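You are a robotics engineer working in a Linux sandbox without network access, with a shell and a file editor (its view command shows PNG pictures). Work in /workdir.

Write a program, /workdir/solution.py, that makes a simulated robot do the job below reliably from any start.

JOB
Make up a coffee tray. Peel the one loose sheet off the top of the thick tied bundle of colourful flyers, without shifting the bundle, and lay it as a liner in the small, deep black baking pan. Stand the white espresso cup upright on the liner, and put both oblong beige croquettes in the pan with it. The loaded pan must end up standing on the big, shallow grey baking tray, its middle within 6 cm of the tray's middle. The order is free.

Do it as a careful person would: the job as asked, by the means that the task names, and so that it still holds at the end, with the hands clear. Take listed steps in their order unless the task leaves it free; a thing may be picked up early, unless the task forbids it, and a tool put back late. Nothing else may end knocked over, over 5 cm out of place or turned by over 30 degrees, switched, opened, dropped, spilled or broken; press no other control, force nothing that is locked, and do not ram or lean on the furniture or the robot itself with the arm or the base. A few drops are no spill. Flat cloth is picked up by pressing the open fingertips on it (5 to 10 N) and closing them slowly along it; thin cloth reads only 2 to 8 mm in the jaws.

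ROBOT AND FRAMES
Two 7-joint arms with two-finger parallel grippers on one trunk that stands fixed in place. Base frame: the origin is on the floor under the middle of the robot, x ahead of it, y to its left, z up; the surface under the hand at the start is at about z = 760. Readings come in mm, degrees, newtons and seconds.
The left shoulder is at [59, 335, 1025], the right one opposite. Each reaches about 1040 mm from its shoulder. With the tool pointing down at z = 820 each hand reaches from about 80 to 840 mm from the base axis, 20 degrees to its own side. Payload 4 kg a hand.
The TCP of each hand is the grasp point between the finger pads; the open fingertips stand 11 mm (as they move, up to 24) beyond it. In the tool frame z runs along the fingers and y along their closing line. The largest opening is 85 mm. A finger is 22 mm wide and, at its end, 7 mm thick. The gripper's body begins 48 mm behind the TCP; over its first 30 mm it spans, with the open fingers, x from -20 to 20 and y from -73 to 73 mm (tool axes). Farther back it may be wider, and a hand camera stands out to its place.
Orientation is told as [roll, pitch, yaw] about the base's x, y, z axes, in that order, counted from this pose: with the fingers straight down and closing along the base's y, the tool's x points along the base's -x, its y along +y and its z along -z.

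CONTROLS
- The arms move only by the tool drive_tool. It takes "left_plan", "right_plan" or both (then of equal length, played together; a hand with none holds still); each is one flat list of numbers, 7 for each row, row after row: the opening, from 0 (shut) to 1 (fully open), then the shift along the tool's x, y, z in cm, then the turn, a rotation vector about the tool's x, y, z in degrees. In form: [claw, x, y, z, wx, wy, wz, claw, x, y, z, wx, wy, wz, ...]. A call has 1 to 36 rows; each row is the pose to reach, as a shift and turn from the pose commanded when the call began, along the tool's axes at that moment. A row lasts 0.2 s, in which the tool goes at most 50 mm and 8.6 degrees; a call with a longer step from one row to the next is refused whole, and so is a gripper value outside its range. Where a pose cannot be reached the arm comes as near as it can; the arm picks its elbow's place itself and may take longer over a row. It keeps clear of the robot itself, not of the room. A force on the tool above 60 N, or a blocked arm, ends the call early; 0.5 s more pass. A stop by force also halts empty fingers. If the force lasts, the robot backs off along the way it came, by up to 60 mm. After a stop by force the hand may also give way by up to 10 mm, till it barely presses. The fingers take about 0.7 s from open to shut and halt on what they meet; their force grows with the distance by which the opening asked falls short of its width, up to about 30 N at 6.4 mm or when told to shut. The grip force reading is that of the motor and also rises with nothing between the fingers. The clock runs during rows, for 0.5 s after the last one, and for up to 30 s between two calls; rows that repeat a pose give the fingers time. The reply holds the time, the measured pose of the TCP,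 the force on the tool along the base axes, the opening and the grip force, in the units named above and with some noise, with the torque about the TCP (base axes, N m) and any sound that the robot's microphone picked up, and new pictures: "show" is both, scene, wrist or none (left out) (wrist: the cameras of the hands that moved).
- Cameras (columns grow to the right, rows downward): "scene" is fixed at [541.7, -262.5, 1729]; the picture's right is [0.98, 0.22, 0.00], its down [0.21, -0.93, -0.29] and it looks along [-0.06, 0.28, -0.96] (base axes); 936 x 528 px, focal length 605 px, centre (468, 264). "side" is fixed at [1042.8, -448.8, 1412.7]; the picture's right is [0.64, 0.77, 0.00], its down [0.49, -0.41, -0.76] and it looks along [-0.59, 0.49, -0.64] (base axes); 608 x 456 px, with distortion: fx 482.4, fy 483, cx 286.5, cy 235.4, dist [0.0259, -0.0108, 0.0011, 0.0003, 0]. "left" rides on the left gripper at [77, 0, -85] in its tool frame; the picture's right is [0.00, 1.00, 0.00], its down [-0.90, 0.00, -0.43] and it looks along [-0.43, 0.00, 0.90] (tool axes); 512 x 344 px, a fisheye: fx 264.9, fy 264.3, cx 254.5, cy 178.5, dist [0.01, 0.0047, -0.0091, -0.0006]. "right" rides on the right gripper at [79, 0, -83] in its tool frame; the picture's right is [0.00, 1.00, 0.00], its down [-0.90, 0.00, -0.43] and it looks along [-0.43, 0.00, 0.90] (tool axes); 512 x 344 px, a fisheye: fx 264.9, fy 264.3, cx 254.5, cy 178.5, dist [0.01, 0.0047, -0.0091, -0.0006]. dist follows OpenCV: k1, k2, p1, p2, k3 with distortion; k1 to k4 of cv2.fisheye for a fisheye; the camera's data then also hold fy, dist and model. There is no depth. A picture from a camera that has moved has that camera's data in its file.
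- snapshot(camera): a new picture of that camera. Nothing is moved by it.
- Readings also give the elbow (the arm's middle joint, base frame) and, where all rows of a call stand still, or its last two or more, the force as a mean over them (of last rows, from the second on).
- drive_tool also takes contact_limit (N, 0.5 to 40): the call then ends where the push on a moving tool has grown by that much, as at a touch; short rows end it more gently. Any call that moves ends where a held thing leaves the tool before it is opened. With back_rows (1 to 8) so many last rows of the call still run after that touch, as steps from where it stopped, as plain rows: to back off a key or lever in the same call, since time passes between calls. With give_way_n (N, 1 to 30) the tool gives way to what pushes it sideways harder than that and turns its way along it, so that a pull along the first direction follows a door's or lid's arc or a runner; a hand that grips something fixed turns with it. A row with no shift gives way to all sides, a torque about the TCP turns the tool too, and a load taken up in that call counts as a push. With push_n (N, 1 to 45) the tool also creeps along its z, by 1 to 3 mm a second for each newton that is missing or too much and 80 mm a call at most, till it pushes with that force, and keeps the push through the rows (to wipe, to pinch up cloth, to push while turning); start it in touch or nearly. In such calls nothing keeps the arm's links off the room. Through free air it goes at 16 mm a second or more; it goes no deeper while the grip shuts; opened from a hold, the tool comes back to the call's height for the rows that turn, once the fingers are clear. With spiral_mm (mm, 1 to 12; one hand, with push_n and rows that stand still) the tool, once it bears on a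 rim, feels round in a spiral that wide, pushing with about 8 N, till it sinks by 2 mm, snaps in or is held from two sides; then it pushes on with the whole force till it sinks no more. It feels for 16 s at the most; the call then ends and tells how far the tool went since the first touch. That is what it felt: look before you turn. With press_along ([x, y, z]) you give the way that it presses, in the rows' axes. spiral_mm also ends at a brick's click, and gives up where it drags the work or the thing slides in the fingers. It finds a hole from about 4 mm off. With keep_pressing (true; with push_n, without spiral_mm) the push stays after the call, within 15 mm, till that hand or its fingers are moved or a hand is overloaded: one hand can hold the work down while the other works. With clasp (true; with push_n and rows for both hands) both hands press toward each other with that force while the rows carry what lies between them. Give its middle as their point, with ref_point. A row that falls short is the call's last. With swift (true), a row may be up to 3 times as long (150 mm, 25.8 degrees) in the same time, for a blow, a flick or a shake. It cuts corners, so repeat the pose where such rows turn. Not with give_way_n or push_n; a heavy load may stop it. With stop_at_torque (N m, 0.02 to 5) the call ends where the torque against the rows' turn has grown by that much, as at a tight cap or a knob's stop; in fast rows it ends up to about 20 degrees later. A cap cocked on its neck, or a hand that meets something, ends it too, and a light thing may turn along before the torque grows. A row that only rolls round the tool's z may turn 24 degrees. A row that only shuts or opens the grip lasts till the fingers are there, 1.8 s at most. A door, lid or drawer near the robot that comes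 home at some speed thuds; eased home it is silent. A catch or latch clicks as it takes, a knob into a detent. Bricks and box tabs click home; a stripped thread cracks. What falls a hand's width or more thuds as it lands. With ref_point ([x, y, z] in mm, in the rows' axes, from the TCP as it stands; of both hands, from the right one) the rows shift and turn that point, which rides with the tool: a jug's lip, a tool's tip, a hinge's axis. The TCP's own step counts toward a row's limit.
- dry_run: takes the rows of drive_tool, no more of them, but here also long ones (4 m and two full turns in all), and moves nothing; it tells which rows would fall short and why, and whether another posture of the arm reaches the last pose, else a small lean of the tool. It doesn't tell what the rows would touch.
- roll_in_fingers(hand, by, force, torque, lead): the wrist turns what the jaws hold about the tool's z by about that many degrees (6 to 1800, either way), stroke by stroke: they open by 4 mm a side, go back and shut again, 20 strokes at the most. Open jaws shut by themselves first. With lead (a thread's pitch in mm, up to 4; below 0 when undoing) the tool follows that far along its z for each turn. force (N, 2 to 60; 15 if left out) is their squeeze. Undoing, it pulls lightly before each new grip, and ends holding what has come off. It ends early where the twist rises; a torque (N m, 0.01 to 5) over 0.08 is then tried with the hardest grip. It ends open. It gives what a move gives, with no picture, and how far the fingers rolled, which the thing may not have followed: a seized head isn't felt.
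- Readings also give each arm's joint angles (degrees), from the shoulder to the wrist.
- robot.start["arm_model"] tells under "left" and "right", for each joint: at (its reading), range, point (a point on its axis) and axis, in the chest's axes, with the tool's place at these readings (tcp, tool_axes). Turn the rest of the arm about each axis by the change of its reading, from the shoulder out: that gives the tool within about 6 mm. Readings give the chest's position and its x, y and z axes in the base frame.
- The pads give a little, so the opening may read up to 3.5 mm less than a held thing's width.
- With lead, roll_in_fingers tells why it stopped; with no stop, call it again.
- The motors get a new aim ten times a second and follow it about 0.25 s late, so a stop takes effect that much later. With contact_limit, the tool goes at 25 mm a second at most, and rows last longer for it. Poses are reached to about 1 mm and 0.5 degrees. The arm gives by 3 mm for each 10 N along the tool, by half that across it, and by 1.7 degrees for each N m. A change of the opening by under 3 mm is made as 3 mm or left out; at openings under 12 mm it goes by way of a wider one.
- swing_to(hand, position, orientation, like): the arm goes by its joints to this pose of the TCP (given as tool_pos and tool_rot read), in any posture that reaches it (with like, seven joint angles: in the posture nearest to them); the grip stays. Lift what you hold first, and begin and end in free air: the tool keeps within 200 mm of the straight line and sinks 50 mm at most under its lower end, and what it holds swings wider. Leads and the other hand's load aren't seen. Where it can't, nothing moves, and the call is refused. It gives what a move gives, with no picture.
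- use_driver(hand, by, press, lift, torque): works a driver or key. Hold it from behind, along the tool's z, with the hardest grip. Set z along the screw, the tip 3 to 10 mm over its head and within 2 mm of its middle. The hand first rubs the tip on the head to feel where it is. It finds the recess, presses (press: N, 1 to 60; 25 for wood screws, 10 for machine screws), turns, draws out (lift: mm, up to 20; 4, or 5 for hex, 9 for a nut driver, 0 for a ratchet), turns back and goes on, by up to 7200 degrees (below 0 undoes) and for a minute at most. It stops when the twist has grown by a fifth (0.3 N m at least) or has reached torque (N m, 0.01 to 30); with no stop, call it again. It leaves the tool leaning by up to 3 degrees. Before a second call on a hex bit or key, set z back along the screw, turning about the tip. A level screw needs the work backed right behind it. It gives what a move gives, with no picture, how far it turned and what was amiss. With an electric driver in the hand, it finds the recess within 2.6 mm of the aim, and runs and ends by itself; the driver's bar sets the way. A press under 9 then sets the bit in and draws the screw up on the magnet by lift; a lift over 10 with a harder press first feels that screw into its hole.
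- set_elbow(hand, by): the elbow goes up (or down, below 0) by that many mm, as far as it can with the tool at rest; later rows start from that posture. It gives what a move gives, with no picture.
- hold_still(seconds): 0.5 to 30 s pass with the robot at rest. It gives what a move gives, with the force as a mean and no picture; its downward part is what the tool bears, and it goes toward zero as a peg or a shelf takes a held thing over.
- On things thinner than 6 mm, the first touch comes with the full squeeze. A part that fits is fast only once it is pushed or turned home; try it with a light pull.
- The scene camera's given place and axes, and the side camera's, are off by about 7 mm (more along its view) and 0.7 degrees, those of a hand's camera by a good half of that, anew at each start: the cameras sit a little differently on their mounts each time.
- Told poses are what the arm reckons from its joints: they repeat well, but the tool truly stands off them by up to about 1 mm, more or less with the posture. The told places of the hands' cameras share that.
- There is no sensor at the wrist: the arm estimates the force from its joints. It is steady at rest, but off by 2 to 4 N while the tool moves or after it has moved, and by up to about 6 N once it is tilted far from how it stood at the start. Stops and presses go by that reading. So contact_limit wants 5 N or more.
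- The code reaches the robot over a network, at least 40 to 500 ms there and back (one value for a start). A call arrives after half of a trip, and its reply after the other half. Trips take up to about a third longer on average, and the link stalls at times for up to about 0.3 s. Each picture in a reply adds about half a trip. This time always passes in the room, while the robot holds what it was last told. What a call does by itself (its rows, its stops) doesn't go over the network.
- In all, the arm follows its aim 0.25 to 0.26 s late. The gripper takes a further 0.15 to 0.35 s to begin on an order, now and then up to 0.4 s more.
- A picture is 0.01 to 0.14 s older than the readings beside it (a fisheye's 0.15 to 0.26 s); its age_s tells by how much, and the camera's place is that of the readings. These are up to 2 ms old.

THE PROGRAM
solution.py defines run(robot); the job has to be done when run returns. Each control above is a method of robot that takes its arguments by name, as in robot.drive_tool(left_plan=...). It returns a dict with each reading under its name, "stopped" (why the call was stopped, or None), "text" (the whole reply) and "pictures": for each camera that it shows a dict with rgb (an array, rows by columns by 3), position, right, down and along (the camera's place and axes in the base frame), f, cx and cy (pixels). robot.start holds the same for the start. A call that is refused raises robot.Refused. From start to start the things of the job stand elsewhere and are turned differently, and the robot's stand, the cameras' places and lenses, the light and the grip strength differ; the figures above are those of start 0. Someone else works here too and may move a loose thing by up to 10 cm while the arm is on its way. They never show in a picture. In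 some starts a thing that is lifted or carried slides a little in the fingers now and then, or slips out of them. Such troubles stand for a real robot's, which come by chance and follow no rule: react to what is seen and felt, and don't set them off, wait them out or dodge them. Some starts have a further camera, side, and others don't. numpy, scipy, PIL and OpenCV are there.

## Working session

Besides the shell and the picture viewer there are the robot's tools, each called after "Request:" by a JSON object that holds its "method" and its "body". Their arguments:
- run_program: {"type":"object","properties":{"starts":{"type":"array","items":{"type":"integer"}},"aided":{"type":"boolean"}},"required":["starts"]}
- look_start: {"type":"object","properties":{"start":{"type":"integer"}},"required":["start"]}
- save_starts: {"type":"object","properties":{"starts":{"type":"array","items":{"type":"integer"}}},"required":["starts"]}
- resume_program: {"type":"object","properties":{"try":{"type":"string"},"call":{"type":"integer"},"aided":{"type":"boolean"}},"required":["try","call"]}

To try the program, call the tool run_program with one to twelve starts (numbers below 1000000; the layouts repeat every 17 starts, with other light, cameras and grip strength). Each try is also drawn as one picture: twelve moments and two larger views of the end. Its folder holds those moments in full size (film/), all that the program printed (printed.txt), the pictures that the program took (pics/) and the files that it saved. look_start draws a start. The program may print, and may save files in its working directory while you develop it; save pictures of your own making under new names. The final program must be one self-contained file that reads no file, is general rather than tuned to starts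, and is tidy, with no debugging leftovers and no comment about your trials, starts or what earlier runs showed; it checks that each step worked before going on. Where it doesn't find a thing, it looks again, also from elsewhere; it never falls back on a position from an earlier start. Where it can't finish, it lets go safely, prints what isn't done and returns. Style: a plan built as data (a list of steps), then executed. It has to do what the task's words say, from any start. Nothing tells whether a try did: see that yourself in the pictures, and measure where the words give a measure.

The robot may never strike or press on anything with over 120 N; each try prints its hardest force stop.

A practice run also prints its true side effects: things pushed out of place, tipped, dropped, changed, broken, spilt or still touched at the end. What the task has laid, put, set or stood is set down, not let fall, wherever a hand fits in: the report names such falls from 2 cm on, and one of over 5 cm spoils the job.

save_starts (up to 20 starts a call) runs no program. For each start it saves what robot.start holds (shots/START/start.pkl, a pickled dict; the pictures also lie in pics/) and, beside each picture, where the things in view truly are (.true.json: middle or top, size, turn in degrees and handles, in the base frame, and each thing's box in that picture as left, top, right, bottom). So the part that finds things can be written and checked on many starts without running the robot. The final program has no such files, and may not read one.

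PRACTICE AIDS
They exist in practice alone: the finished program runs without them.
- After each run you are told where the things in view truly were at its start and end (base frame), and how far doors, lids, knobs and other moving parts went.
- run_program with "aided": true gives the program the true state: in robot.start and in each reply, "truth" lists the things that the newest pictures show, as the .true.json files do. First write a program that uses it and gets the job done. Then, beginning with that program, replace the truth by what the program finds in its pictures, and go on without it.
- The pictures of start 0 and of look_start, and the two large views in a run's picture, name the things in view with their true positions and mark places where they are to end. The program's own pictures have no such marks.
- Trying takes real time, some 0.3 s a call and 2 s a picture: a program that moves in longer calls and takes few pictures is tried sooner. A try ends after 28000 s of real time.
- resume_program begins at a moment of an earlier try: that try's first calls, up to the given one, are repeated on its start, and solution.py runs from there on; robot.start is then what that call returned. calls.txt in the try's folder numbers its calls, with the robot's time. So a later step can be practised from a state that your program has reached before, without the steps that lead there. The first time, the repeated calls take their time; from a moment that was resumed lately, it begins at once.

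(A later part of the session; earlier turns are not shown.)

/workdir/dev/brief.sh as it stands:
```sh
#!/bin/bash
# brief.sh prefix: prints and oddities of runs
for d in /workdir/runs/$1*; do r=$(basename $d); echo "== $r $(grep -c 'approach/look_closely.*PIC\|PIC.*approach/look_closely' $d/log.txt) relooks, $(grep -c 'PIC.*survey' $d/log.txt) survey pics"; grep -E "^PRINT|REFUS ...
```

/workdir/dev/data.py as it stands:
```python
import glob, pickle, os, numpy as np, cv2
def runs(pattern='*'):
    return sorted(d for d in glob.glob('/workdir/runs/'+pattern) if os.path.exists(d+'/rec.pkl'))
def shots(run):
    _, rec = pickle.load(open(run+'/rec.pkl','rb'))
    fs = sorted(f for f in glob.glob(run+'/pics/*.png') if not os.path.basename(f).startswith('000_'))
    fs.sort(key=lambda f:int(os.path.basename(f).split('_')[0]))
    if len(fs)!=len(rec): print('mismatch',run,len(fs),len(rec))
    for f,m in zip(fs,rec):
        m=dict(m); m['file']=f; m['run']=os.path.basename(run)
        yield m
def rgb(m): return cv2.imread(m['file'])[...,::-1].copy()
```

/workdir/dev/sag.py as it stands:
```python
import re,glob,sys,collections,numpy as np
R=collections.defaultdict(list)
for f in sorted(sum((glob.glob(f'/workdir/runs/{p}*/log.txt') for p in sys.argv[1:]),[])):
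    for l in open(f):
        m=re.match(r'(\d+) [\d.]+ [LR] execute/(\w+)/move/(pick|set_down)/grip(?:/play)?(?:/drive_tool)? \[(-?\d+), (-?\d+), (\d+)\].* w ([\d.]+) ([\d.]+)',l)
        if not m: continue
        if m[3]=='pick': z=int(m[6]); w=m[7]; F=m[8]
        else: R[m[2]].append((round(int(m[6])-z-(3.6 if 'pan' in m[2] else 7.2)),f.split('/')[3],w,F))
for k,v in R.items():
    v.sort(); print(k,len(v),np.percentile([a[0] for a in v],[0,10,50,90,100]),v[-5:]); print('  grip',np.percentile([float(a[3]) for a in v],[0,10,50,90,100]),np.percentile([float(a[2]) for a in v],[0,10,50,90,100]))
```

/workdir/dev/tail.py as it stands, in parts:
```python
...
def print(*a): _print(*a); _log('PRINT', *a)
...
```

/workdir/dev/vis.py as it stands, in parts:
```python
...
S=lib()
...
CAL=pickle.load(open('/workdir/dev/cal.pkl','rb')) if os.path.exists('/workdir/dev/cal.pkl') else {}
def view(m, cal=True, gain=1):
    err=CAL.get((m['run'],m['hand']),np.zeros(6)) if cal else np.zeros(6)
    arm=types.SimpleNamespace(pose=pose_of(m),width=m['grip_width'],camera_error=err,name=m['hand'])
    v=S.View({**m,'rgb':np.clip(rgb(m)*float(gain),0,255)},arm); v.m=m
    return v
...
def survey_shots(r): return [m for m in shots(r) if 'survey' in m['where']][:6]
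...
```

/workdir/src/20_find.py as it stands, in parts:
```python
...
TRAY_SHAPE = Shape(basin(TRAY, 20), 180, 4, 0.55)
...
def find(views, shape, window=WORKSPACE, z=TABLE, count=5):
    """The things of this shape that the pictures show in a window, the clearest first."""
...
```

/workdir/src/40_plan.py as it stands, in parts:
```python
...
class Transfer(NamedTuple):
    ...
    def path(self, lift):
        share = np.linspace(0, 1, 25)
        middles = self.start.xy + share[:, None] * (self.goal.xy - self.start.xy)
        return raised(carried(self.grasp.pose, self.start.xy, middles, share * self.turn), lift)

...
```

```bash
cd /workdir; export OMP_NUM_THREADS=1 OPENBLAS_NUM_THREADS=1; python3 - <<'EOF'
import sys,warnings; sys.path.insert(0,'dev'); warnings.simplefilter('ignore')
from vis import *
for r in ('026_start58','027_start59'):
    vs=[view(m) for m in survey_shots('/workdir/runs/'+r)]
    print(r,[(r,h) in CAL for h in('left','right')],[(t.xy.round(),round(t.score,2)) for t in S.find(vs,S.TRAY_SHAPE._replace(least_score=0.1))])
EOF
grep "find tray" runs/027_start59/log.txt runs/026_start58/log.txt; cat dev/calib.py
```

```text
026_start58 [True, True] [(array([735.,  50.]), np.float64(0.76)), (array([715.,  50.]), np.float64(0.39)), (array([786.,  98.]), np.float64(0.36)), (array([785.,   0.]), np.float64(0.35)), (array([735.,  73.]), np.float64(0.28))]
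027_start59 [False, False] [(array([738.,  49.]), np.float64(0.43)), (array([789.,  93.]), np.float64(0.26)), (array([786.,   2.]), np.float64(0.24)), (array([716.,  49.]), np.float64(0.23)), (array([760.,  49.]), np.float64(0.21))]
runs/027_start59/log.txt:    find tray [736,49 y-0 s0.71]
runs/026_start58/log.txt:    find tray [735,50 y-0 s0.76]
import sys,time; sys.path.insert(0,'/workdir/dev')
from vis import *
from multiprocessing import Pool
class A: pass
def one(r):
    sh=[m for m in shots(r) if 'survey' in m['where']][:6]
    if len(sh)<6: return {}
    vs=[view(m,False) for m in sh]
    arms={h:A() for h in('left','right')}
    for a in arms.values(): a.camera_error=np.zeros(6)
    for v in vs: v.arm=arms[v.m['hand']]
    S.calibrate(vs)
    return {(os.path.basename(r),h):a.camera_error for h,a in arms.items()}
if __name__=='__main__':
    cv2.setNumThreads(1)
    with Pool(2) as p:
        for d in p.map(one,[r for r in MAIN if (os.path.basename(r),'left') not in CAL],1): CAL.update(d)
    pickle.dump(CAL,open('/workdir/dev/cal.pkl','wb')); print(len(CAL)//2)
```

Request:
{"method": "run_program", "body": {"starts": [100,101,102,103,104,105,106,107,108,109,110,111], "aided": false}}

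```text
start 100: the program ran to its end; ended at 342 s after 152 calls; force stops 0; side effects: none; picture: runs/030_start100/film.png
truly, at the start (base frame, mm): coupon flyer middle [400.0, -170.0, 816.0], its own corners [[356.0, -275.0, 816.0], [465.0, -264.0, 816.0], [444.0, -65.0, 816.0], [335.0, -76.0, 816.0]], 100% lying open; baking pan middle [531.0, 364.0, 780.0], turned 17.0 degrees; espresso cup middle [385.0, 80.0, 785.0], turned -114.0 degrees; croquette middle [755.0, -196.0, 771.0], turned 170.0 degrees; croquette middle [644.0, -85.0, 773.0], turned 179.0 degrees; baking tray middle [687.0, 99.0, 770.0], turned 0.0 degrees; tied bundle of flyers middle [420.0, -170.0, 788.0], turned 0.0 degrees; flour canister middle [750.0, 450.0, 815.0], turned 90.0 degrees; table rag middle [383.0, 573.0, 764.0], its own corners [[320.0, 636.0, 761.0], [319.0, 629.0, 762.0], [323.0, 630.0, 764.0], [331.0, 634.0, 765.0]], 29% lying open; tortilla press lever middle [646.0, 590.0, 806.0], turned to -0.0 degrees (shut 0.0, open 105.0); tortilla press middle [628.0, 590.0, 795.0], turned 90.0 degrees; kitchen scale middle [630.0, -390.0, 769.0], turned 90.0 degrees
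truly, at the end (base frame, mm): coupon flyer middle [660.0, 96.0, 771.0], its own corners [[566.0, 151.0, 791.0], [566.0, 41.0, 791.0], [759.0, 41.0, 768.0], [759.0, 151.0, 768.0]], 100% lying open; baking pan middle [662.0, 99.0, 784.0], turned 90.0 degrees; espresso cup middle [693.0, 85.0, 793.0], turned -120.0 degrees; croquette middle [622.0, 66.0, 779.0], turned 163.0 degrees; croquette middle [621.0, 129.0, 781.0], turned -164.0 degrees; baking tray middle [687.0, 99.0, 770.0], turned 0.0 degrees; table rag middle [383.0, 573.0, 764.0], its own corners [[320.0, 636.0, 761.0], [319.0, 629.0, 762.0], [323.0, 630.0, 764.0], [331.0, 634.0, 765.0]], 29% lying open; tortilla press lever middle [646.0, 590.0, 806.0], turned to -0.0 degrees (shut 0.0, open 105.0); kitchen scale middle [630.0, -390.0, 769.0], turned 90.0 degrees; tortilla press middle [628.0, 590.0, 795.0], turned 90.0 degrees; tied bundle of flyers middle [420.0, -170.0, 788.0], turned 0.0 degrees; flour canister middle [750.0, 450.0, 815.0], turned 90.0 degrees; kitchen scale tare button middle [716.0, -335.0, 779.0], slid to -0.0 (shut 0.0, open 2.0)
truly, parts that move: tortilla press lever turns from 0 (shut) to 105 (open) degrees: -0 at the start, -0 to -0 on the way, -0 at the end; kitchen scale tare button slides from 0 (shut) to 2 (open) mm: -0 at the start, -0 to -0 on the way, -0 at the end; citrus press lever turns from 0 (shut) to 105 (open) degrees: -0 at the start, -0 to -0 on the way, -0 at the end

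start 101: the program ran to its end; ended at 299 s after 154 calls; force stops 0; side effects: none; picture: runs/030_start101/film.png
truly, at the start (base frame, mm): coupon flyer middle [450.0, -270.0, 816.0], its own corners [[406.0, -375.0, 816.0], [515.0, -364.0, 816.0], [494.0, -165.0, 816.0], [385.0, -176.0, 816.0]], 100% lying open; baking pan middle [460.0, 190.0, 780.0], turned 0.0 degrees; espresso cup middle [457.0, 7.0, 785.0], turned -173.0 degrees; croquette middle [507.0, -436.0, 771.0], turned -19.0 degrees; croquette middle [756.0, -235.0, 773.0], turned -71.0 degrees; baking tray middle [707.0, 40.0, 770.0], turned -94.0 degrees; tied bundle of flyers middle [470.0, -270.0, 788.0], turned 0.0 degrees; kitchen scale middle [680.0, -490.0, 769.0], turned 90.0 degrees; kitchen scale tare button middle [766.0, -435.0, 779.0], slid to -0.0 (shut 0.0, open 2.0); oil dish middle [830.0, -400.0, 778.0], turned -90.0 degrees
truly, at the end (base frame, mm): coupon flyer middle [695.0, 38.0, 771.0], its own corners [[603.0, 98.0, 788.0], [598.0, -12.0, 790.0], [791.0, -21.0, 768.0], [797.0, 89.0, 768.0]], 100% lying open; baking pan middle [697.0, 37.0, 784.0], turned 87.0 degrees; espresso cup middle [708.0, 29.0, 793.0], turned -168.0 degrees; croquette middle [646.0, -13.0, 779.0], turned -6.0 degrees; croquette middle [651.0, 77.0, 780.0], turned -50.0 degrees; baking tray middle [707.0, 40.0, 770.0], turned -94.0 degrees; table rag middle [433.0, 473.0, 764.0], its own corners [[370.0, 536.0, 761.0], [369.0, 529.0, 762.0], [373.0, 529.0, 764.0], [381.0, 534.0, 765.0]], 29% lying open; tied bundle of flyers middle [470.0, -270.0, 788.0], turned 0.0 degrees; tortilla press lever middle [696.0, 490.0, 806.0], turned to -0.0 degrees (shut 0.0, open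 105.0); tortilla press middle [678.0, 490.0, 795.0], turned 90.0 degrees; kitchen scale middle [680.0, -490.0, 769.0], turned 90.0 degrees
truly, parts that move: kitchen scale tare button slides from 0 (shut) to 2 (open) mm: -0 at the start, -0 to -0 on the way, -0 at the end; tortilla press lever turns from 0 (shut) to 105 (open) degrees: -0 at the start, -0 to -0 on the way, -0 at the end; citrus press lever turns from 0 (shut) to 105 (open) degrees: -0 at the start, -0 to -0 on the way, -0 at the end

start 102: the program ran to its end; ended at 299 s after 139 calls; force stops 0; side effects: none; picture: runs/030_start102/film.png
truly, at the start (base frame, mm): coupon flyer middle [450.0, -270.0, 816.0], its own corners [[406.0, -375.0, 816.0], [515.0, -364.0, 816.0], [494.0, -165.0, 816.0], [385.0, -176.0, 816.0]], 100% lying open; baking pan middle [428.0, 153.0, 780.0], turned -92.0 degrees; espresso cup middle [484.0, -81.0, 785.0], turned -168.0 degrees; croquette middle [722.0, -239.0, 771.0], turned 177.0 degrees; croquette middle [752.0, -171.0, 773.0], turned -9.0 degrees; baking tray middle [719.0, 87.0, 770.0], turned -97.0 degrees; tied bundle of flyers middle [470.0, -270.0, 788.0], turned 0.0 degrees; table rag middle [433.0, 473.0, 764.0], its own corners [[370.0, 536.0, 761.0], [369.0, 529.0, 762.0], [373.0, 529.0, 764.0], [381.0, 534.0, 765.0]], 29% lying open; flour canister middle [800.0, 350.0, 815.0], turned 90.0 degrees; tortilla press lever middle [696.0, 490.0, 806.0], turned to -0.0 degrees (shut 0.0, open 105.0); tortilla press middle [678.0, 490.0, 795.0], turned 90.0 degrees; kitchen scale middle [680.0, -490.0, 769.0], turned 90.0 degrees; kitchen scale tare button middle [766.0, -435.0, 779.0], slid to -0.0 (shut 0.0, open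 2.0)
truly, at the end (base frame, mm): coupon flyer middle [709.0, 92.0, 771.0], its own corners [[622.0, 158.0, 786.0], [609.0, 49.0, 791.0], [801.0, 26.0, 768.0], [814.0, 135.0, 768.0]], 100% lying open; baking pan middle [711.0, 88.0, 784.0], turned -97.0 degrees; espresso cup middle [732.0, 87.0, 793.0], turned 174.0 degrees; croquette middle [664.0, 133.0, 779.0], turned -174.0 degrees; croquette middle [668.0, 51.0, 781.0], turned 8.0 degrees; baking tray middle [719.0, 87.0, 770.0], turned -97.0 degrees; table rag middle [433.0, 473.0, 764.0], its own corners [[370.0, 536.0, 761.0], [369.0, 529.0, 762.0], [373.0, 529.0, 764.0], [381.0, 534.0, 765.0]], 29% lying open; tied bundle of flyers middle [470.0, -270.0, 788.0], turned 0.0 degrees; tortilla press lever middle [696.0, 490.0, 806.0], turned to -0.0 degrees (shut 0.0, open 105.0); tortilla press middle [678.0, 490.0, 795.0], turned 90.0 degrees; kitchen scale middle [680.0, -490.0, 769.0], turned 90.0 degrees
truly, parts that move: tortilla press lever turns from 0 (shut) to 105 (open) degrees: -0 at the start, -0 to -0 on the way, -0 at the end; kitchen scale tare button slides from 0 (shut) to 2 (open) mm: -0 at the start, -0 to -0 on the way, -0 at the end; citrus press lever turns from 0 (shut) to 105 (open) degrees: -0 at the start, -0 to -0 on the way, -0 at the end

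start 103: the program ran to its end; ended at 268 s after 137 calls; force stops 0; side effects: none; picture: runs/030_start103/film.png
truly, at the start (base frame, mm): coupon flyer middle [450.0, -220.0, 816.0], its own corners [[406.0, -325.0, 816.0], [515.0, -314.0, 816.0], [494.0, -115.0, 816.0], [385.0, -126.0, 816.0]], 100% lying open; baking pan middle [444.0, 181.0, 780.0], turned -175.0 degrees; espresso cup middle [460.0, -29.0, 785.0], turned 171.0 degrees; croquette middle [662.0, -226.0, 771.0], turned 119.0 degrees; croquette middle [743.0, -150.0, 773.0], turned 5.0 degrees; baking tray middle [737.0, 49.0, 770.0], turned 0.0 degrees; tied bundle of flyers middle [470.0, -220.0, 788.0], turned 0.0 degrees; table rag middle [433.0, 523.0, 764.0], its own corners [[370.0, 586.0, 761.0], [369.0, 579.0, 762.0], [373.0, 579.0, 764.0], [381.0, 584.0, 765.0]], 29% lying open; tortilla press lever middle [696.0, 540.0, 806.0], turned to -0.0 degrees (shut 0.0, open 105.0); flour canister middle [800.0, 400.0, 815.0], turned 90.0 degrees; tortilla press middle [678.0, 540.0, 795.0], turned 90.0 degrees; kitchen scale middle [680.0, -440.0, 769.0], turned 90.0 degrees; kitchen scale tare button middle [766.0, -385.0, 779.0], slid to -0.0 (shut 0.0, open 2.0); oil dish middle [830.0, -350.0, 778.0], turned -90.0 degrees
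truly, at the end (base frame, mm): coupon flyer middle [713.0, 40.0, 771.0], its own corners [[619.0, 95.0, 790.0], [618.0, -15.0, 790.0], [812.0, -15.0, 768.0], [813.0, 95.0, 768.0]], 100% lying open; baking pan middle [715.0, 46.0, 784.0], turned 90.0 degrees; espresso cup middle [736.0, 39.0, 793.0], turned 164.0 degrees; croquette middle [664.0, 17.0, 779.0], turned 88.0 degrees; croquette middle [671.0, 85.0, 781.0], turned -1.0 degrees; baking tray middle [737.0, 49.0, 770.0], turned 0.0 degrees; table rag middle [433.0, 523.0, 764.0], its own corners [[370.0, 586.0, 761.0], [369.0, 579.0, 762.0], [373.0, 579.0, 764.0], [381.0, 584.0, 765.0]], 29% lying open; tied bundle of flyers middle [470.0, -220.0, 788.0], turned 0.0 degrees; tortilla press lever middle [696.0, 540.0, 806.0], turned to -0.0 degrees (shut 0.0, open 105.0); tortilla press middle [678.0, 540.0, 795.0], turned 90.0 degrees; kitchen scale middle [680.0, -440.0, 769.0], turned 90.0 degrees
truly, parts that move: tortilla press lever turns from 0 (shut) to 105 (open) degrees: -0 at the start, -0 to -0 on the way, -0 at the end; kitchen scale tare button slides from 0 (shut) to 2 (open) mm: -0 at the start, -0 to -0 on the way, -0 at the end; citrus press lever turns from 0 (shut) to 105 (open) degrees: -0 at the start, -0 to -0 on the way, -0 at the end

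start 104: the program ran to its end; ended at 300 s after 138 calls; force stops 0; side effects: none; picture: runs/030_start104/film.png
truly, at the start (base frame, mm): coupon flyer middle [500.0, -220.0, 816.0], its own corners [[456.0, -325.0, 816.0], [565.0, -314.0, 816.0], [544.0, -115.0, 816.0], [435.0, -126.0, 816.0]], 100% lying open; baking pan middle [486.0, 315.0, 780.0], turned -162.0 degrees; espresso cup middle [540.0, 96.0, 785.0], turned 68.0 degrees; croquette middle [716.0, -293.0, 771.0], turned -144.0 degrees; croquette middle [810.0, -117.0, 773.0], turned 18.0 degrees; baking tray middle [787.0, 49.0, 770.0], turned 0.0 degrees; tied bundle of flyers middle [520.0, -220.0, 788.0], turned 0.0 degrees; table rag middle [483.0, 523.0, 764.0], its own corners [[420.0, 586.0, 761.0], [419.0, 579.0, 762.0], [423.0, 579.0, 764.0], [431.0, 584.0, 765.0]], 29% lying open
truly, at the end (base frame, mm): coupon flyer middle [764.0, 46.0, 771.0], its own corners [[671.0, 102.0, 790.0], [670.0, -8.0, 793.0], [863.0, -9.0, 768.0], [863.0, 101.0, 768.0]], 100% lying open; baking pan middle [767.0, 47.0, 784.0], turned 90.0 degrees; espresso cup middle [791.0, 56.0, 793.0], turned 150.0 degrees; croquette middle [717.0, 86.0, 779.0], turned -152.0 degrees; croquette middle [737.0, 18.0, 781.0], turned 61.0 degrees; baking tray middle [787.0, 49.0, 770.0], turned 0.0 degrees; table rag middle [483.0, 523.0, 764.0], its own corners [[420.0, 586.0, 761.0], [419.0, 579.0, 762.0], [423.0, 579.0, 764.0], [431.0, 584.0, 765.0]], 29% lying open; tied bundle of flyers middle [520.0, -220.0, 788.0], turned 0.0 degrees; tortilla press middle [728.0, 540.0, 795.0], turned 90.0 degrees; tortilla press lever middle [746.0, 540.0, 806.0], turned to -0.0 degrees (shut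 0.0, open 105.0); kitchen scale middle [730.0, -440.0, 769.0], turned 90.0 degrees
truly, parts that move: tortilla press lever turns from 0 (shut) to 105 (open) degrees: -0 at the start, -0 to -0 on the way, -0 at the end; kitchen scale tare button slides from 0 (shut) to 2 (open) mm: -0 at the start, -0 to -0 on the way, -0 at the end; citrus press lever turns from 0 (shut) to 105 (open) degrees: -0 at the start, -0 to -0 on the way, -0 at the end

start 105: the program ran to its end; ended at 306 s after 136 calls; force stops 0; side effects: none; picture: runs/030_start105/film.png
truly, at the start (base frame, mm): coupon flyer middle [450.0, -270.0, 816.0], its own corners [[406.0, -375.0, 816.0], [515.0, -364.0, 816.0], [494.0, -165.0, 816.0], [385.0, -176.0, 816.0]], 100% lying open; baking pan middle [474.0, 270.0, 780.0], turned 101.0 degrees; espresso cup middle [461.0, 77.0, 785.0], turned -112.0 degrees; croquette middle [660.0, -350.0, 771.0], turned -2.0 degrees; croquette middle [713.0, -213.0, 773.0], turned 134.0 degrees; baking tray middle [737.0, 0.0, 770.0], turned 0.0 degrees; tied bundle of flyers middle [470.0, -270.0, 788.0], turned 0.0 degrees; table rag middle [433.0, 473.0, 764.0], its own corners [[370.0, 536.0, 761.0], [369.0, 529.0, 762.0], [373.0, 530.0, 764.0], [381.0, 534.0, 765.0]], 29% lying open; tortilla press lever middle [696.0, 490.0, 806.0], turned to -0.0 degrees (shut 0.0, open 105.0); tortilla press middle [678.0, 490.0, 795.0], turned 90.0 degrees; flour canister middle [800.0, 350.0, 815.0], turned 90.0 degrees
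truly, at the end (base frame, mm): coupon flyer middle [710.0, -6.0, 771.0], its own corners [[808.0, -63.0, 768.0], [810.0, 47.0, 768.0], [617.0, 51.0, 791.0], [617.0, -59.0, 794.0]], 100% lying open; baking pan middle [714.0, -3.0, 784.0], turned -90.0 degrees; espresso cup middle [728.0, -19.0, 793.0], turned -137.0 degrees; croquette middle [673.0, 26.0, 779.0], turned 11.0 degrees; croquette middle [666.0, -31.0, 780.0], turned 133.0 degrees; baking tray middle [737.0, 0.0, 770.0], turned 0.0 degrees; table rag middle [433.0, 473.0, 764.0], its own corners [[370.0, 536.0, 761.0], [369.0, 529.0, 762.0], [373.0, 530.0, 764.0], [381.0, 534.0, 765.0]], 29% lying open; tied bundle of flyers middle [470.0, -270.0, 788.0], turned 0.0 degrees; tortilla press lever middle [696.0, 490.0, 806.0], turned to -0.0 degrees (shut 0.0, open 105.0); tortilla press middle [678.0, 490.0, 795.0], turned 90.0 degrees; kitchen scale middle [680.0, -490.0, 769.0], turned 90.0 degrees
truly, parts that move: tortilla press lever turns from 0 (shut) to 105 (open) degrees: -0 at the start, -0 to -0 on the way, -0 at the end; kitchen scale tare button slides from 0 (shut) to 2 (open) mm: -0 at the start, -0 to -0 on the way, -0 at the end; citrus press lever turns from 0 (shut) to 105 (open) degrees: -0 at the start, -0 to -0 on the way, -0 at the end

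start 106: the program ran to its end; ended at 288 s after 136 calls; force stops 0; side effects: none; picture: runs/030_start106/film.png
truly, at the start (base frame, mm): coupon flyer middle [500.0, -270.0, 816.0], its own corners [[456.0, -375.0, 816.0], [565.0, -364.0, 816.0], [544.0, -165.0, 816.0], [435.0, -176.0, 816.0]], 100% lying open; baking pan middle [494.0, 258.0, 780.0], turned 9.0 degrees; espresso cup middle [499.0, -45.0, 785.0], turned 63.0 degrees; croquette middle [571.0, -437.0, 771.0], turned -157.0 degrees; croquette middle [743.0, -188.0, 773.0], turned 152.0 degrees; baking tray middle [787.0, -1.0, 770.0], turned 0.0 degrees; tied bundle of flyers middle [520.0, -270.0, 788.0], turned 0.0 degrees; table rag middle [483.0, 473.0, 764.0], its own corners [[420.0, 536.0, 761.0], [419.0, 529.0, 762.0], [423.0, 529.0, 764.0], [431.0, 534.0, 765.0]], 29% lying open
truly, at the end (base frame, mm): coupon flyer middle [762.0, -3.0, 771.0], its own corners [[668.0, 53.0, 790.0], [668.0, -57.0, 792.0], [861.0, -59.0, 768.0], [862.0, 51.0, 768.0]], 100% lying open; baking pan middle [765.0, -3.0, 784.0], turned -90.0 degrees; espresso cup middle [804.0, 13.0, 793.0], turned 61.0 degrees; croquette middle [724.0, 26.0, 779.0], turned -168.0 degrees; croquette middle [723.0, -34.0, 781.0], turned 165.0 degrees; baking tray middle [787.0, -1.0, 770.0], turned 0.0 degrees; table rag middle [483.0, 473.0, 764.0], its own corners [[420.0, 536.0, 761.0], [419.0, 529.0, 762.0], [423.0, 529.0, 764.0], [431.0, 534.0, 765.0]], 29% lying open; tied bundle of flyers middle [520.0, -270.0, 788.0], turned 0.0 degrees; tortilla press middle [728.0, 490.0, 795.0], turned 90.0 degrees; tortilla press lever middle [746.0, 490.0, 806.0], turned to -0.0 degrees (shut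 0.0, open 105.0); kitchen scale middle [730.0, -490.0, 769.0], turned 90.0 degrees
truly, parts that move: tortilla press lever turns from 0 (shut) to 105 (open) degrees: -0 at the start, -0 to -0 on the way, -0 at the end; kitchen scale tare button slides from 0 (shut) to 2 (open) mm: -0 at the start, -0 to -0 on the way, -0 at the end; citrus press lever turns from 0 (shut) to 105 (open) degrees: -0 at the start, -0 to -0 on the way, -0 at the end

start 107: the program ran to its end; ended at 271 s after 137 calls; force stops 0; side effects: none; picture: runs/030_start107/film.png
truly, at the start (base frame, mm): coupon flyer middle [500.0, -220.0, 816.0], its own corners [[456.0, -325.0, 816.0], [565.0, -314.0, 816.0], [544.0, -115.0, 816.0], [435.0, -126.0, 816.0]], 100% lying open; baking pan middle [498.0, 321.0, 780.0], turned -11.0 degrees; espresso cup middle [481.0, -26.0, 785.0], turned 161.0 degrees; croquette middle [806.0, -134.0, 771.0], turned -46.0 degrees; croquette middle [893.0, -261.0, 773.0], turned -141.0 degrees; baking tray middle [787.0, 49.0, 770.0], turned 0.0 degrees; tied bundle of flyers middle [520.0, -220.0, 788.0], turned 0.0 degrees; table rag middle [483.0, 523.0, 764.0], its own corners [[420.0, 586.0, 761.0], [419.0, 579.0, 762.0], [423.0, 579.0, 764.0], [431.0, 584.0, 765.0]], 29% lying open
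truly, at the end (base frame, mm): coupon flyer middle [764.0, 45.0, 771.0], its own corners [[670.0, 100.0, 788.0], [670.0, -10.0, 791.0], [864.0, -10.0, 768.0], [864.0, 100.0, 768.0]], 96% lying open; baking pan middle [767.0, 48.0, 784.0], turned -90.0 degrees; espresso cup middle [789.0, 49.0, 793.0], turned 164.0 degrees; croquette middle [725.0, 17.0, 779.0], turned -17.0 degrees; croquette middle [715.0, 90.0, 780.0], turned -150.0 degrees; baking tray middle [787.0, 49.0, 770.0], turned 0.0 degrees; table rag middle [483.0, 523.0, 764.0], its own corners [[420.0, 586.0, 761.0], [419.0, 579.0, 762.0], [423.0, 579.0, 764.0], [431.0, 584.0, 765.0]], 29% lying open; tied bundle of flyers middle [520.0, -220.0, 788.0], turned 0.0 degrees; tortilla press middle [728.0, 540.0, 795.0], turned 90.0 degrees; tortilla press lever middle [746.0, 540.0, 806.0], turned to -0.0 degrees (shut 0.0, open 105.0); kitchen scale middle [730.0, -440.0, 769.0], turned 90.0 degrees
truly, parts that move: tortilla press lever turns from 0 (shut) to 105 (open) degrees: -0 at the start, -0 to -0 on the way, -0 at the end; kitchen scale tare button slides from 0 (shut) to 2 (open) mm: -0 at the start, -0 to -0 on the way, -0 at the end; citrus press lever turns from 0 (shut) to 105 (open) degrees: -0 at the start, -0 to -0 on the way, -0 at the end

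start 108: the program ran to its end; ended at 376 s after 164 calls; force stops 0; side effects: none; picture: runs/030_start108/film.png
truly, at the start (base frame, mm): coupon flyer middle [500.0, -220.0, 816.0], its own corners [[456.0, -325.0, 816.0], [565.0, -314.0, 816.0], [544.0, -115.0, 816.0], [435.0, -126.0, 816.0]], 100% lying open; baking pan middle [533.0, 311.0, 780.0], turned 0.0 degrees; espresso cup middle [520.0, 120.0, 785.0], turned 138.0 degrees; croquette middle [699.0, -148.0, 771.0], turned 86.0 degrees; croquette middle [790.0, -135.0, 773.0], turned -174.0 degrees; baking tray middle [787.0, 49.0, 770.0], turned 0.0 degrees; tied bundle of flyers middle [520.0, -220.0, 788.0], turned 0.0 degrees; table rag middle [483.0, 523.0, 764.0], its own corners [[420.0, 586.0, 761.0], [419.0, 579.0, 762.0], [423.0, 579.0, 764.0], [431.0, 584.0, 765.0]], 29% lying open
truly, at the end (base frame, mm): coupon flyer middle [763.0, 49.0, 771.0], its own corners [[669.0, 104.0, 789.0], [668.0, -6.0, 790.0], [862.0, -5.0, 768.0], [861.0, 105.0, 768.0]], 100% lying open; baking pan middle [765.0, 50.0, 784.0], turned -90.0 degrees; espresso cup middle [788.0, 58.0, 793.0], turned 151.0 degrees; croquette middle [727.0, 19.0, 779.0], turned -29.0 degrees; croquette middle [715.0, 92.0, 780.0], turned -153.0 degrees; baking tray middle [787.0, 49.0, 770.0], turned 0.0 degrees; table rag middle [483.0, 523.0, 764.0], its own corners [[420.0, 586.0, 761.0], [419.0, 579.0, 762.0], [423.0, 579.0, 764.0], [431.0, 584.0, 765.0]], 29% lying open; tied bundle of flyers middle [520.0, -220.0, 788.0], turned 0.0 degrees; tortilla press middle [728.0, 540.0, 795.0], turned 90.0 degrees; tortilla press lever middle [746.0, 540.0, 806.0], turned to -0.0 degrees (shut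 0.0, open 105.0); kitchen scale middle [730.0, -440.0, 769.0], turned 90.0 degrees
truly, parts that move: tortilla press lever turns from 0 (shut) to 105 (open) degrees: -0 at the start, -0 to -0 on the way, -0 at the end; kitchen scale tare button slides from 0 (shut) to 2 (open) mm: -0 at the start, -0 to -0 on the way, -0 at the end; citrus press lever turns from 0 (shut) to 105 (open) degrees: -0 at the start, -0 to -0 on the way, -0 at the end

start 109: the program ran to its end; ended at 276 s after 141 calls; force stops 0; side effects: none; picture: runs/030_start109/film.png
truly, at the start (base frame, mm): coupon flyer middle [450.0, -220.0, 816.0], its own corners [[406.0, -325.0, 816.0], [515.0, -314.0, 816.0], [494.0, -115.0, 816.0], [385.0, -126.0, 816.0]], 100% lying open; baking pan middle [563.0, 282.0, 780.0], turned -91.0 degrees; espresso cup middle [446.0, 12.0, 785.0], turned -29.0 degrees; croquette middle [680.0, -177.0, 771.0], turned 139.0 degrees; croquette middle [746.0, -151.0, 773.0], turned 83.0 degrees; baking tray middle [737.0, 49.0, 770.0], turned 0.0 degrees; tied bundle of flyers middle [470.0, -220.0, 788.0], turned 0.0 degrees; table rag middle [433.0, 523.0, 764.0], its own corners [[370.0, 586.0, 761.0], [369.0, 579.0, 762.0], [373.0, 579.0, 764.0], [381.0, 584.0, 765.0]], 29% lying open; flour canister middle [800.0, 400.0, 815.0], turned 90.0 degrees; tortilla press lever middle [696.0, 540.0, 806.0], turned to -0.0 degrees (shut 0.0, open 105.0); tortilla press middle [678.0, 540.0, 795.0], turned 90.0 degrees
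truly, at the end (base frame, mm): coupon flyer middle [715.0, 50.0, 771.0], its own corners [[622.0, 105.0, 792.0], [622.0, -5.0, 792.0], [814.0, -5.0, 768.0], [814.0, 105.0, 768.0]], 100% lying open; baking pan middle [719.0, 49.0, 784.0], turned -90.0 degrees; espresso cup middle [773.0, 41.0, 793.0], turned -28.0 degrees; croquette middle [676.0, 89.0, 779.0], turned -137.0 degrees; croquette middle [679.0, 17.0, 780.0], turned 73.0 degrees; baking tray middle [737.0, 49.0, 770.0], turned 0.0 degrees; table rag middle [433.0, 523.0, 764.0], its own corners [[370.0, 586.0, 761.0], [369.0, 579.0, 762.0], [373.0, 579.0, 764.0], [381.0, 584.0, 765.0]], 29% lying open; tied bundle of flyers middle [470.0, -220.0, 788.0], turned 0.0 degrees; tortilla press lever middle [696.0, 540.0, 806.0], turned to -0.0 degrees (shut 0.0, open 105.0); tortilla press middle [678.0, 540.0, 795.0], turned 90.0 degrees; kitchen scale middle [680.0, -440.0, 769.0], turned 90.0 degrees
truly, parts that move: tortilla press lever turns from 0 (shut) to 105 (open) degrees: -0 at the start, -0 to -0 on the way, -0 at the end; kitchen scale tare button slides from 0 (shut) to 2 (open) mm: -0 at the start, -0 to -0 on the way, -0 at the end; citrus press lever turns from 0 (shut) to 105 (open) degrees: -0 at the start, -0 to -0 on the way, -0 at the end

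start 110: the program ran to its end; ended at 270 s after 137 calls; force stops 0; side effects: none; picture: runs/030_start110/film.png
truly, at the start (base frame, mm): coupon flyer middle [450.0, -220.0, 816.0], its own corners [[406.0, -325.0, 816.0], [515.0, -314.0, 816.0], [494.0, -115.0, 816.0], [385.0, -126.0, 816.0]], 100% lying open; baking pan middle [431.0, 208.0, 780.0], turned 91.0 degrees; espresso cup middle [494.0, -3.0, 785.0], turned 175.0 degrees; croquette middle [772.0, -228.0, 771.0], turned 66.0 degrees; croquette middle [703.0, -139.0, 773.0], turned -43.0 degrees; baking tray middle [737.0, 49.0, 770.0], turned 0.0 degrees; tied bundle of flyers middle [470.0, -220.0, 788.0], turned 0.0 degrees; kitchen scale middle [680.0, -440.0, 769.0], turned 90.0 degrees; table rag middle [433.0, 523.0, 764.0], its own corners [[370.0, 586.0, 761.0], [369.0, 579.0, 762.0], [373.0, 579.0, 764.0], [381.0, 584.0, 765.0]], 29% lying open; kitchen scale tare button middle [766.0, -385.0, 779.0], slid to -0.0 (shut 0.0, open 2.0); flour canister middle [800.0, 400.0, 815.0], turned 90.0 degrees; tortilla press lever middle [696.0, 540.0, 806.0], turned to -0.0 degrees (shut 0.0, open 105.0); tortilla press middle [678.0, 540.0, 795.0], turned 90.0 degrees
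truly, at the end (base frame, mm): coupon flyer middle [716.0, 51.0, 772.0], its own corners [[622.0, 109.0, 788.0], [622.0, 0.0, 797.0], [814.0, -8.0, 768.0], [816.0, 102.0, 768.0]], 100% lying open; baking pan middle [719.0, 48.0, 784.0], turned 90.0 degrees; espresso cup middle [739.0, 48.0, 793.0], turned 178.0 degrees; croquette middle [679.0, 86.0, 779.0], turned -2.0 degrees; croquette middle [679.0, 5.0, 781.0], turned -89.0 degrees; baking tray middle [737.0, 49.0, 770.0], turned 0.0 degrees; table rag middle [433.0, 523.0, 764.0], its own corners [[370.0, 586.0, 761.0], [369.0, 579.0, 762.0], [373.0, 579.0, 764.0], [381.0, 584.0, 765.0]], 29% lying open; tied bundle of flyers middle [470.0, -220.0, 788.0], turned 0.0 degrees; tortilla press lever middle [696.0, 540.0, 806.0], turned to -0.0 degrees (shut 0.0, open 105.0); tortilla press middle [678.0, 540.0, 795.0], turned 90.0 degrees; kitchen scale middle [680.0, -440.0, 769.0], turned 90.0 degrees
truly, parts that move: kitchen scale tare button slides from 0 (shut) to 2 (open) mm: -0 at the start, -0 to -0 on the way, -0 at the end; tortilla press lever turns from 0 (shut) to 105 (open) degrees: -0 at the start, -0 to -0 on the way, -0 at the end; citrus press lever turns from 0 (shut) to 105 (open) degrees: -0 at the start, -0 to -0 on the way, -0 at the end

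start 111: the program ran to its end; ended at 292 s after 151 calls; force stops 0; side effects: none; picture: runs/030_start111/film.png
truly, at the start (base frame, mm): coupon flyer middle [450.0, -220.0, 816.0], its own corners [[406.0, -325.0, 816.0], [515.0, -314.0, 816.0], [494.0, -115.0, 816.0], [385.0, -126.0, 816.0]], 100% lying open; baking pan middle [460.0, 240.0, 780.0], turned 0.0 degrees; espresso cup middle [460.0, 70.0, 785.0], turned 88.0 degrees; croquette middle [703.0, -307.0, 771.0], turned -52.0 degrees; croquette middle [764.0, -148.0, 773.0], turned -116.0 degrees; baking tray middle [707.0, 106.0, 770.0], turned 87.0 degrees; tied bundle of flyers middle [470.0, -220.0, 788.0], turned 0.0 degrees; table rag middle [433.0, 523.0, 764.0], its own corners [[370.0, 586.0, 761.0], [369.0, 579.0, 762.0], [373.0, 579.0, 764.0], [381.0, 584.0, 765.0]], 29% lying open; kitchen scale middle [680.0, -440.0, 769.0], turned 90.0 degrees; kitchen scale tare button middle [766.0, -385.0, 779.0], slid to -0.0 (shut 0.0, open 2.0); flour canister middle [800.0, 400.0, 815.0], turned 90.0 degrees; oil dish middle [830.0, -350.0, 778.0], turned -90.0 degrees; tortilla press lever middle [696.0, 540.0, 806.0], turned to -0.0 degrees (shut 0.0, open 105.0); tortilla press middle [678.0, 540.0, 795.0], turned 90.0 degrees
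truly, at the end (base frame, mm): coupon flyer middle [693.0, 107.0, 770.0], its own corners [[601.0, 168.0, 784.0], [596.0, 58.0, 789.0], [788.0, 46.0, 768.0], [795.0, 156.0, 768.0]], 100% lying open; baking pan middle [695.0, 104.0, 784.0], turned 87.0 degrees; espresso cup middle [717.0, 115.0, 793.0], turned 146.0 degrees; croquette middle [639.0, 127.0, 779.0], turned -4.0 degrees; croquette middle [663.0, 73.0, 781.0], turned -123.0 degrees; baking tray middle [707.0, 106.0, 770.0], turned 87.0 degrees; table rag middle [433.0, 523.0, 764.0], its own corners [[370.0, 586.0, 761.0], [369.0, 579.0, 762.0], [373.0, 579.0, 764.0], [381.0, 584.0, 765.0]], 29% lying open; tied bundle of flyers middle [470.0, -220.0, 788.0], turned 0.0 degrees; tortilla press lever middle [696.0, 540.0, 806.0], turned to -0.0 degrees (shut 0.0, open 105.0); tortilla press middle [678.0, 540.0, 795.0], turned 90.0 degrees; kitchen scale middle [680.0, -440.0, 769.0], turned 90.0 degrees
truly, parts that move: kitchen scale tare button slides from 0 (shut) to 2 (open) mm: -0 at the start, -0 to -0 on the way, -0 at the end; tortilla press lever turns from 0 (shut) to 105 (open) degrees: -0 at the start, -0 to -0 on the way, -0 at the end; citrus press lever turns from 0 (shut) to 105 (open) degrees: -0 at the start, -0 to -0 on the way, -0 at the end
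```

```bash
cd /workdir; dev/brief.sh 030; python3 dev/sag.py 030
```

```text
== 030_start100 2 relooks, 6 survey pics
== 030_start101 2 relooks, 6 survey pics
== 030_start102 0 relooks, 6 survey pics
== 030_start103 0 relooks, 6 survey pics
== 030_start104 0 relooks, 6 survey pics
== 030_start105 0 relooks, 6 survey pics
== 030_start106 0 relooks, 6 survey pics
== 030_start107 0 relooks, 6 survey pics
== 030_start108 4 relooks, 6 survey pics
== 030_start109 0 relooks, 6 survey pics
== 030_start110 0 relooks, 6 survey pics
== 030_start111 2 relooks, 6 survey pics
put_pan_on_tray 12 [-1.  -0.9  0.   6.4  8. ] [(0, '030_start110', '2.8', '21.9'), (0, '030_start111', '2.8', '39.4'), (1, '030_start106', '3.0', '23.5'), (7, '030_start101', '2.8', '39.1'), (8, '030_start109', '3.1', '22.0')]
  grip [18.7  19.11 26.1  39.37 39.8 ] [2.6  2.7  2.85 3.2  3.3 ]
stand_cup 12 [0. 1. 1. 2. 2.] [(1, '030_start110', '52.1', '25.8'), (1, '030_start111', '52.1', '43.3'), (2, '030_start102', '52.0', '37.1'), (2, '030_start108', '52.1', '23.0'), (2, '030_start109', '53.1', '25.9')]
  grip [22.7  23.28 30.1  43.28 43.8 ] [51.8  51.91 52.1  52.82 53.1 ]
put_croquette 24 [-1.  -0.7  1.   1.   1. ] [(1, '030_start107', '24.0', '7.8'), (1, '030_start108', '23.2', '7.4'), (1, '030_start110', '23.4', '9.0'), (1, '030_start110', '24.1', '9.1'), (1, '030_start111', '23.2', '10.9')]
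  grip [ 6.2   7.89 10.35 15.21 17.1 ] [23.   23.13 23.7  24.1  24.4 ]
```

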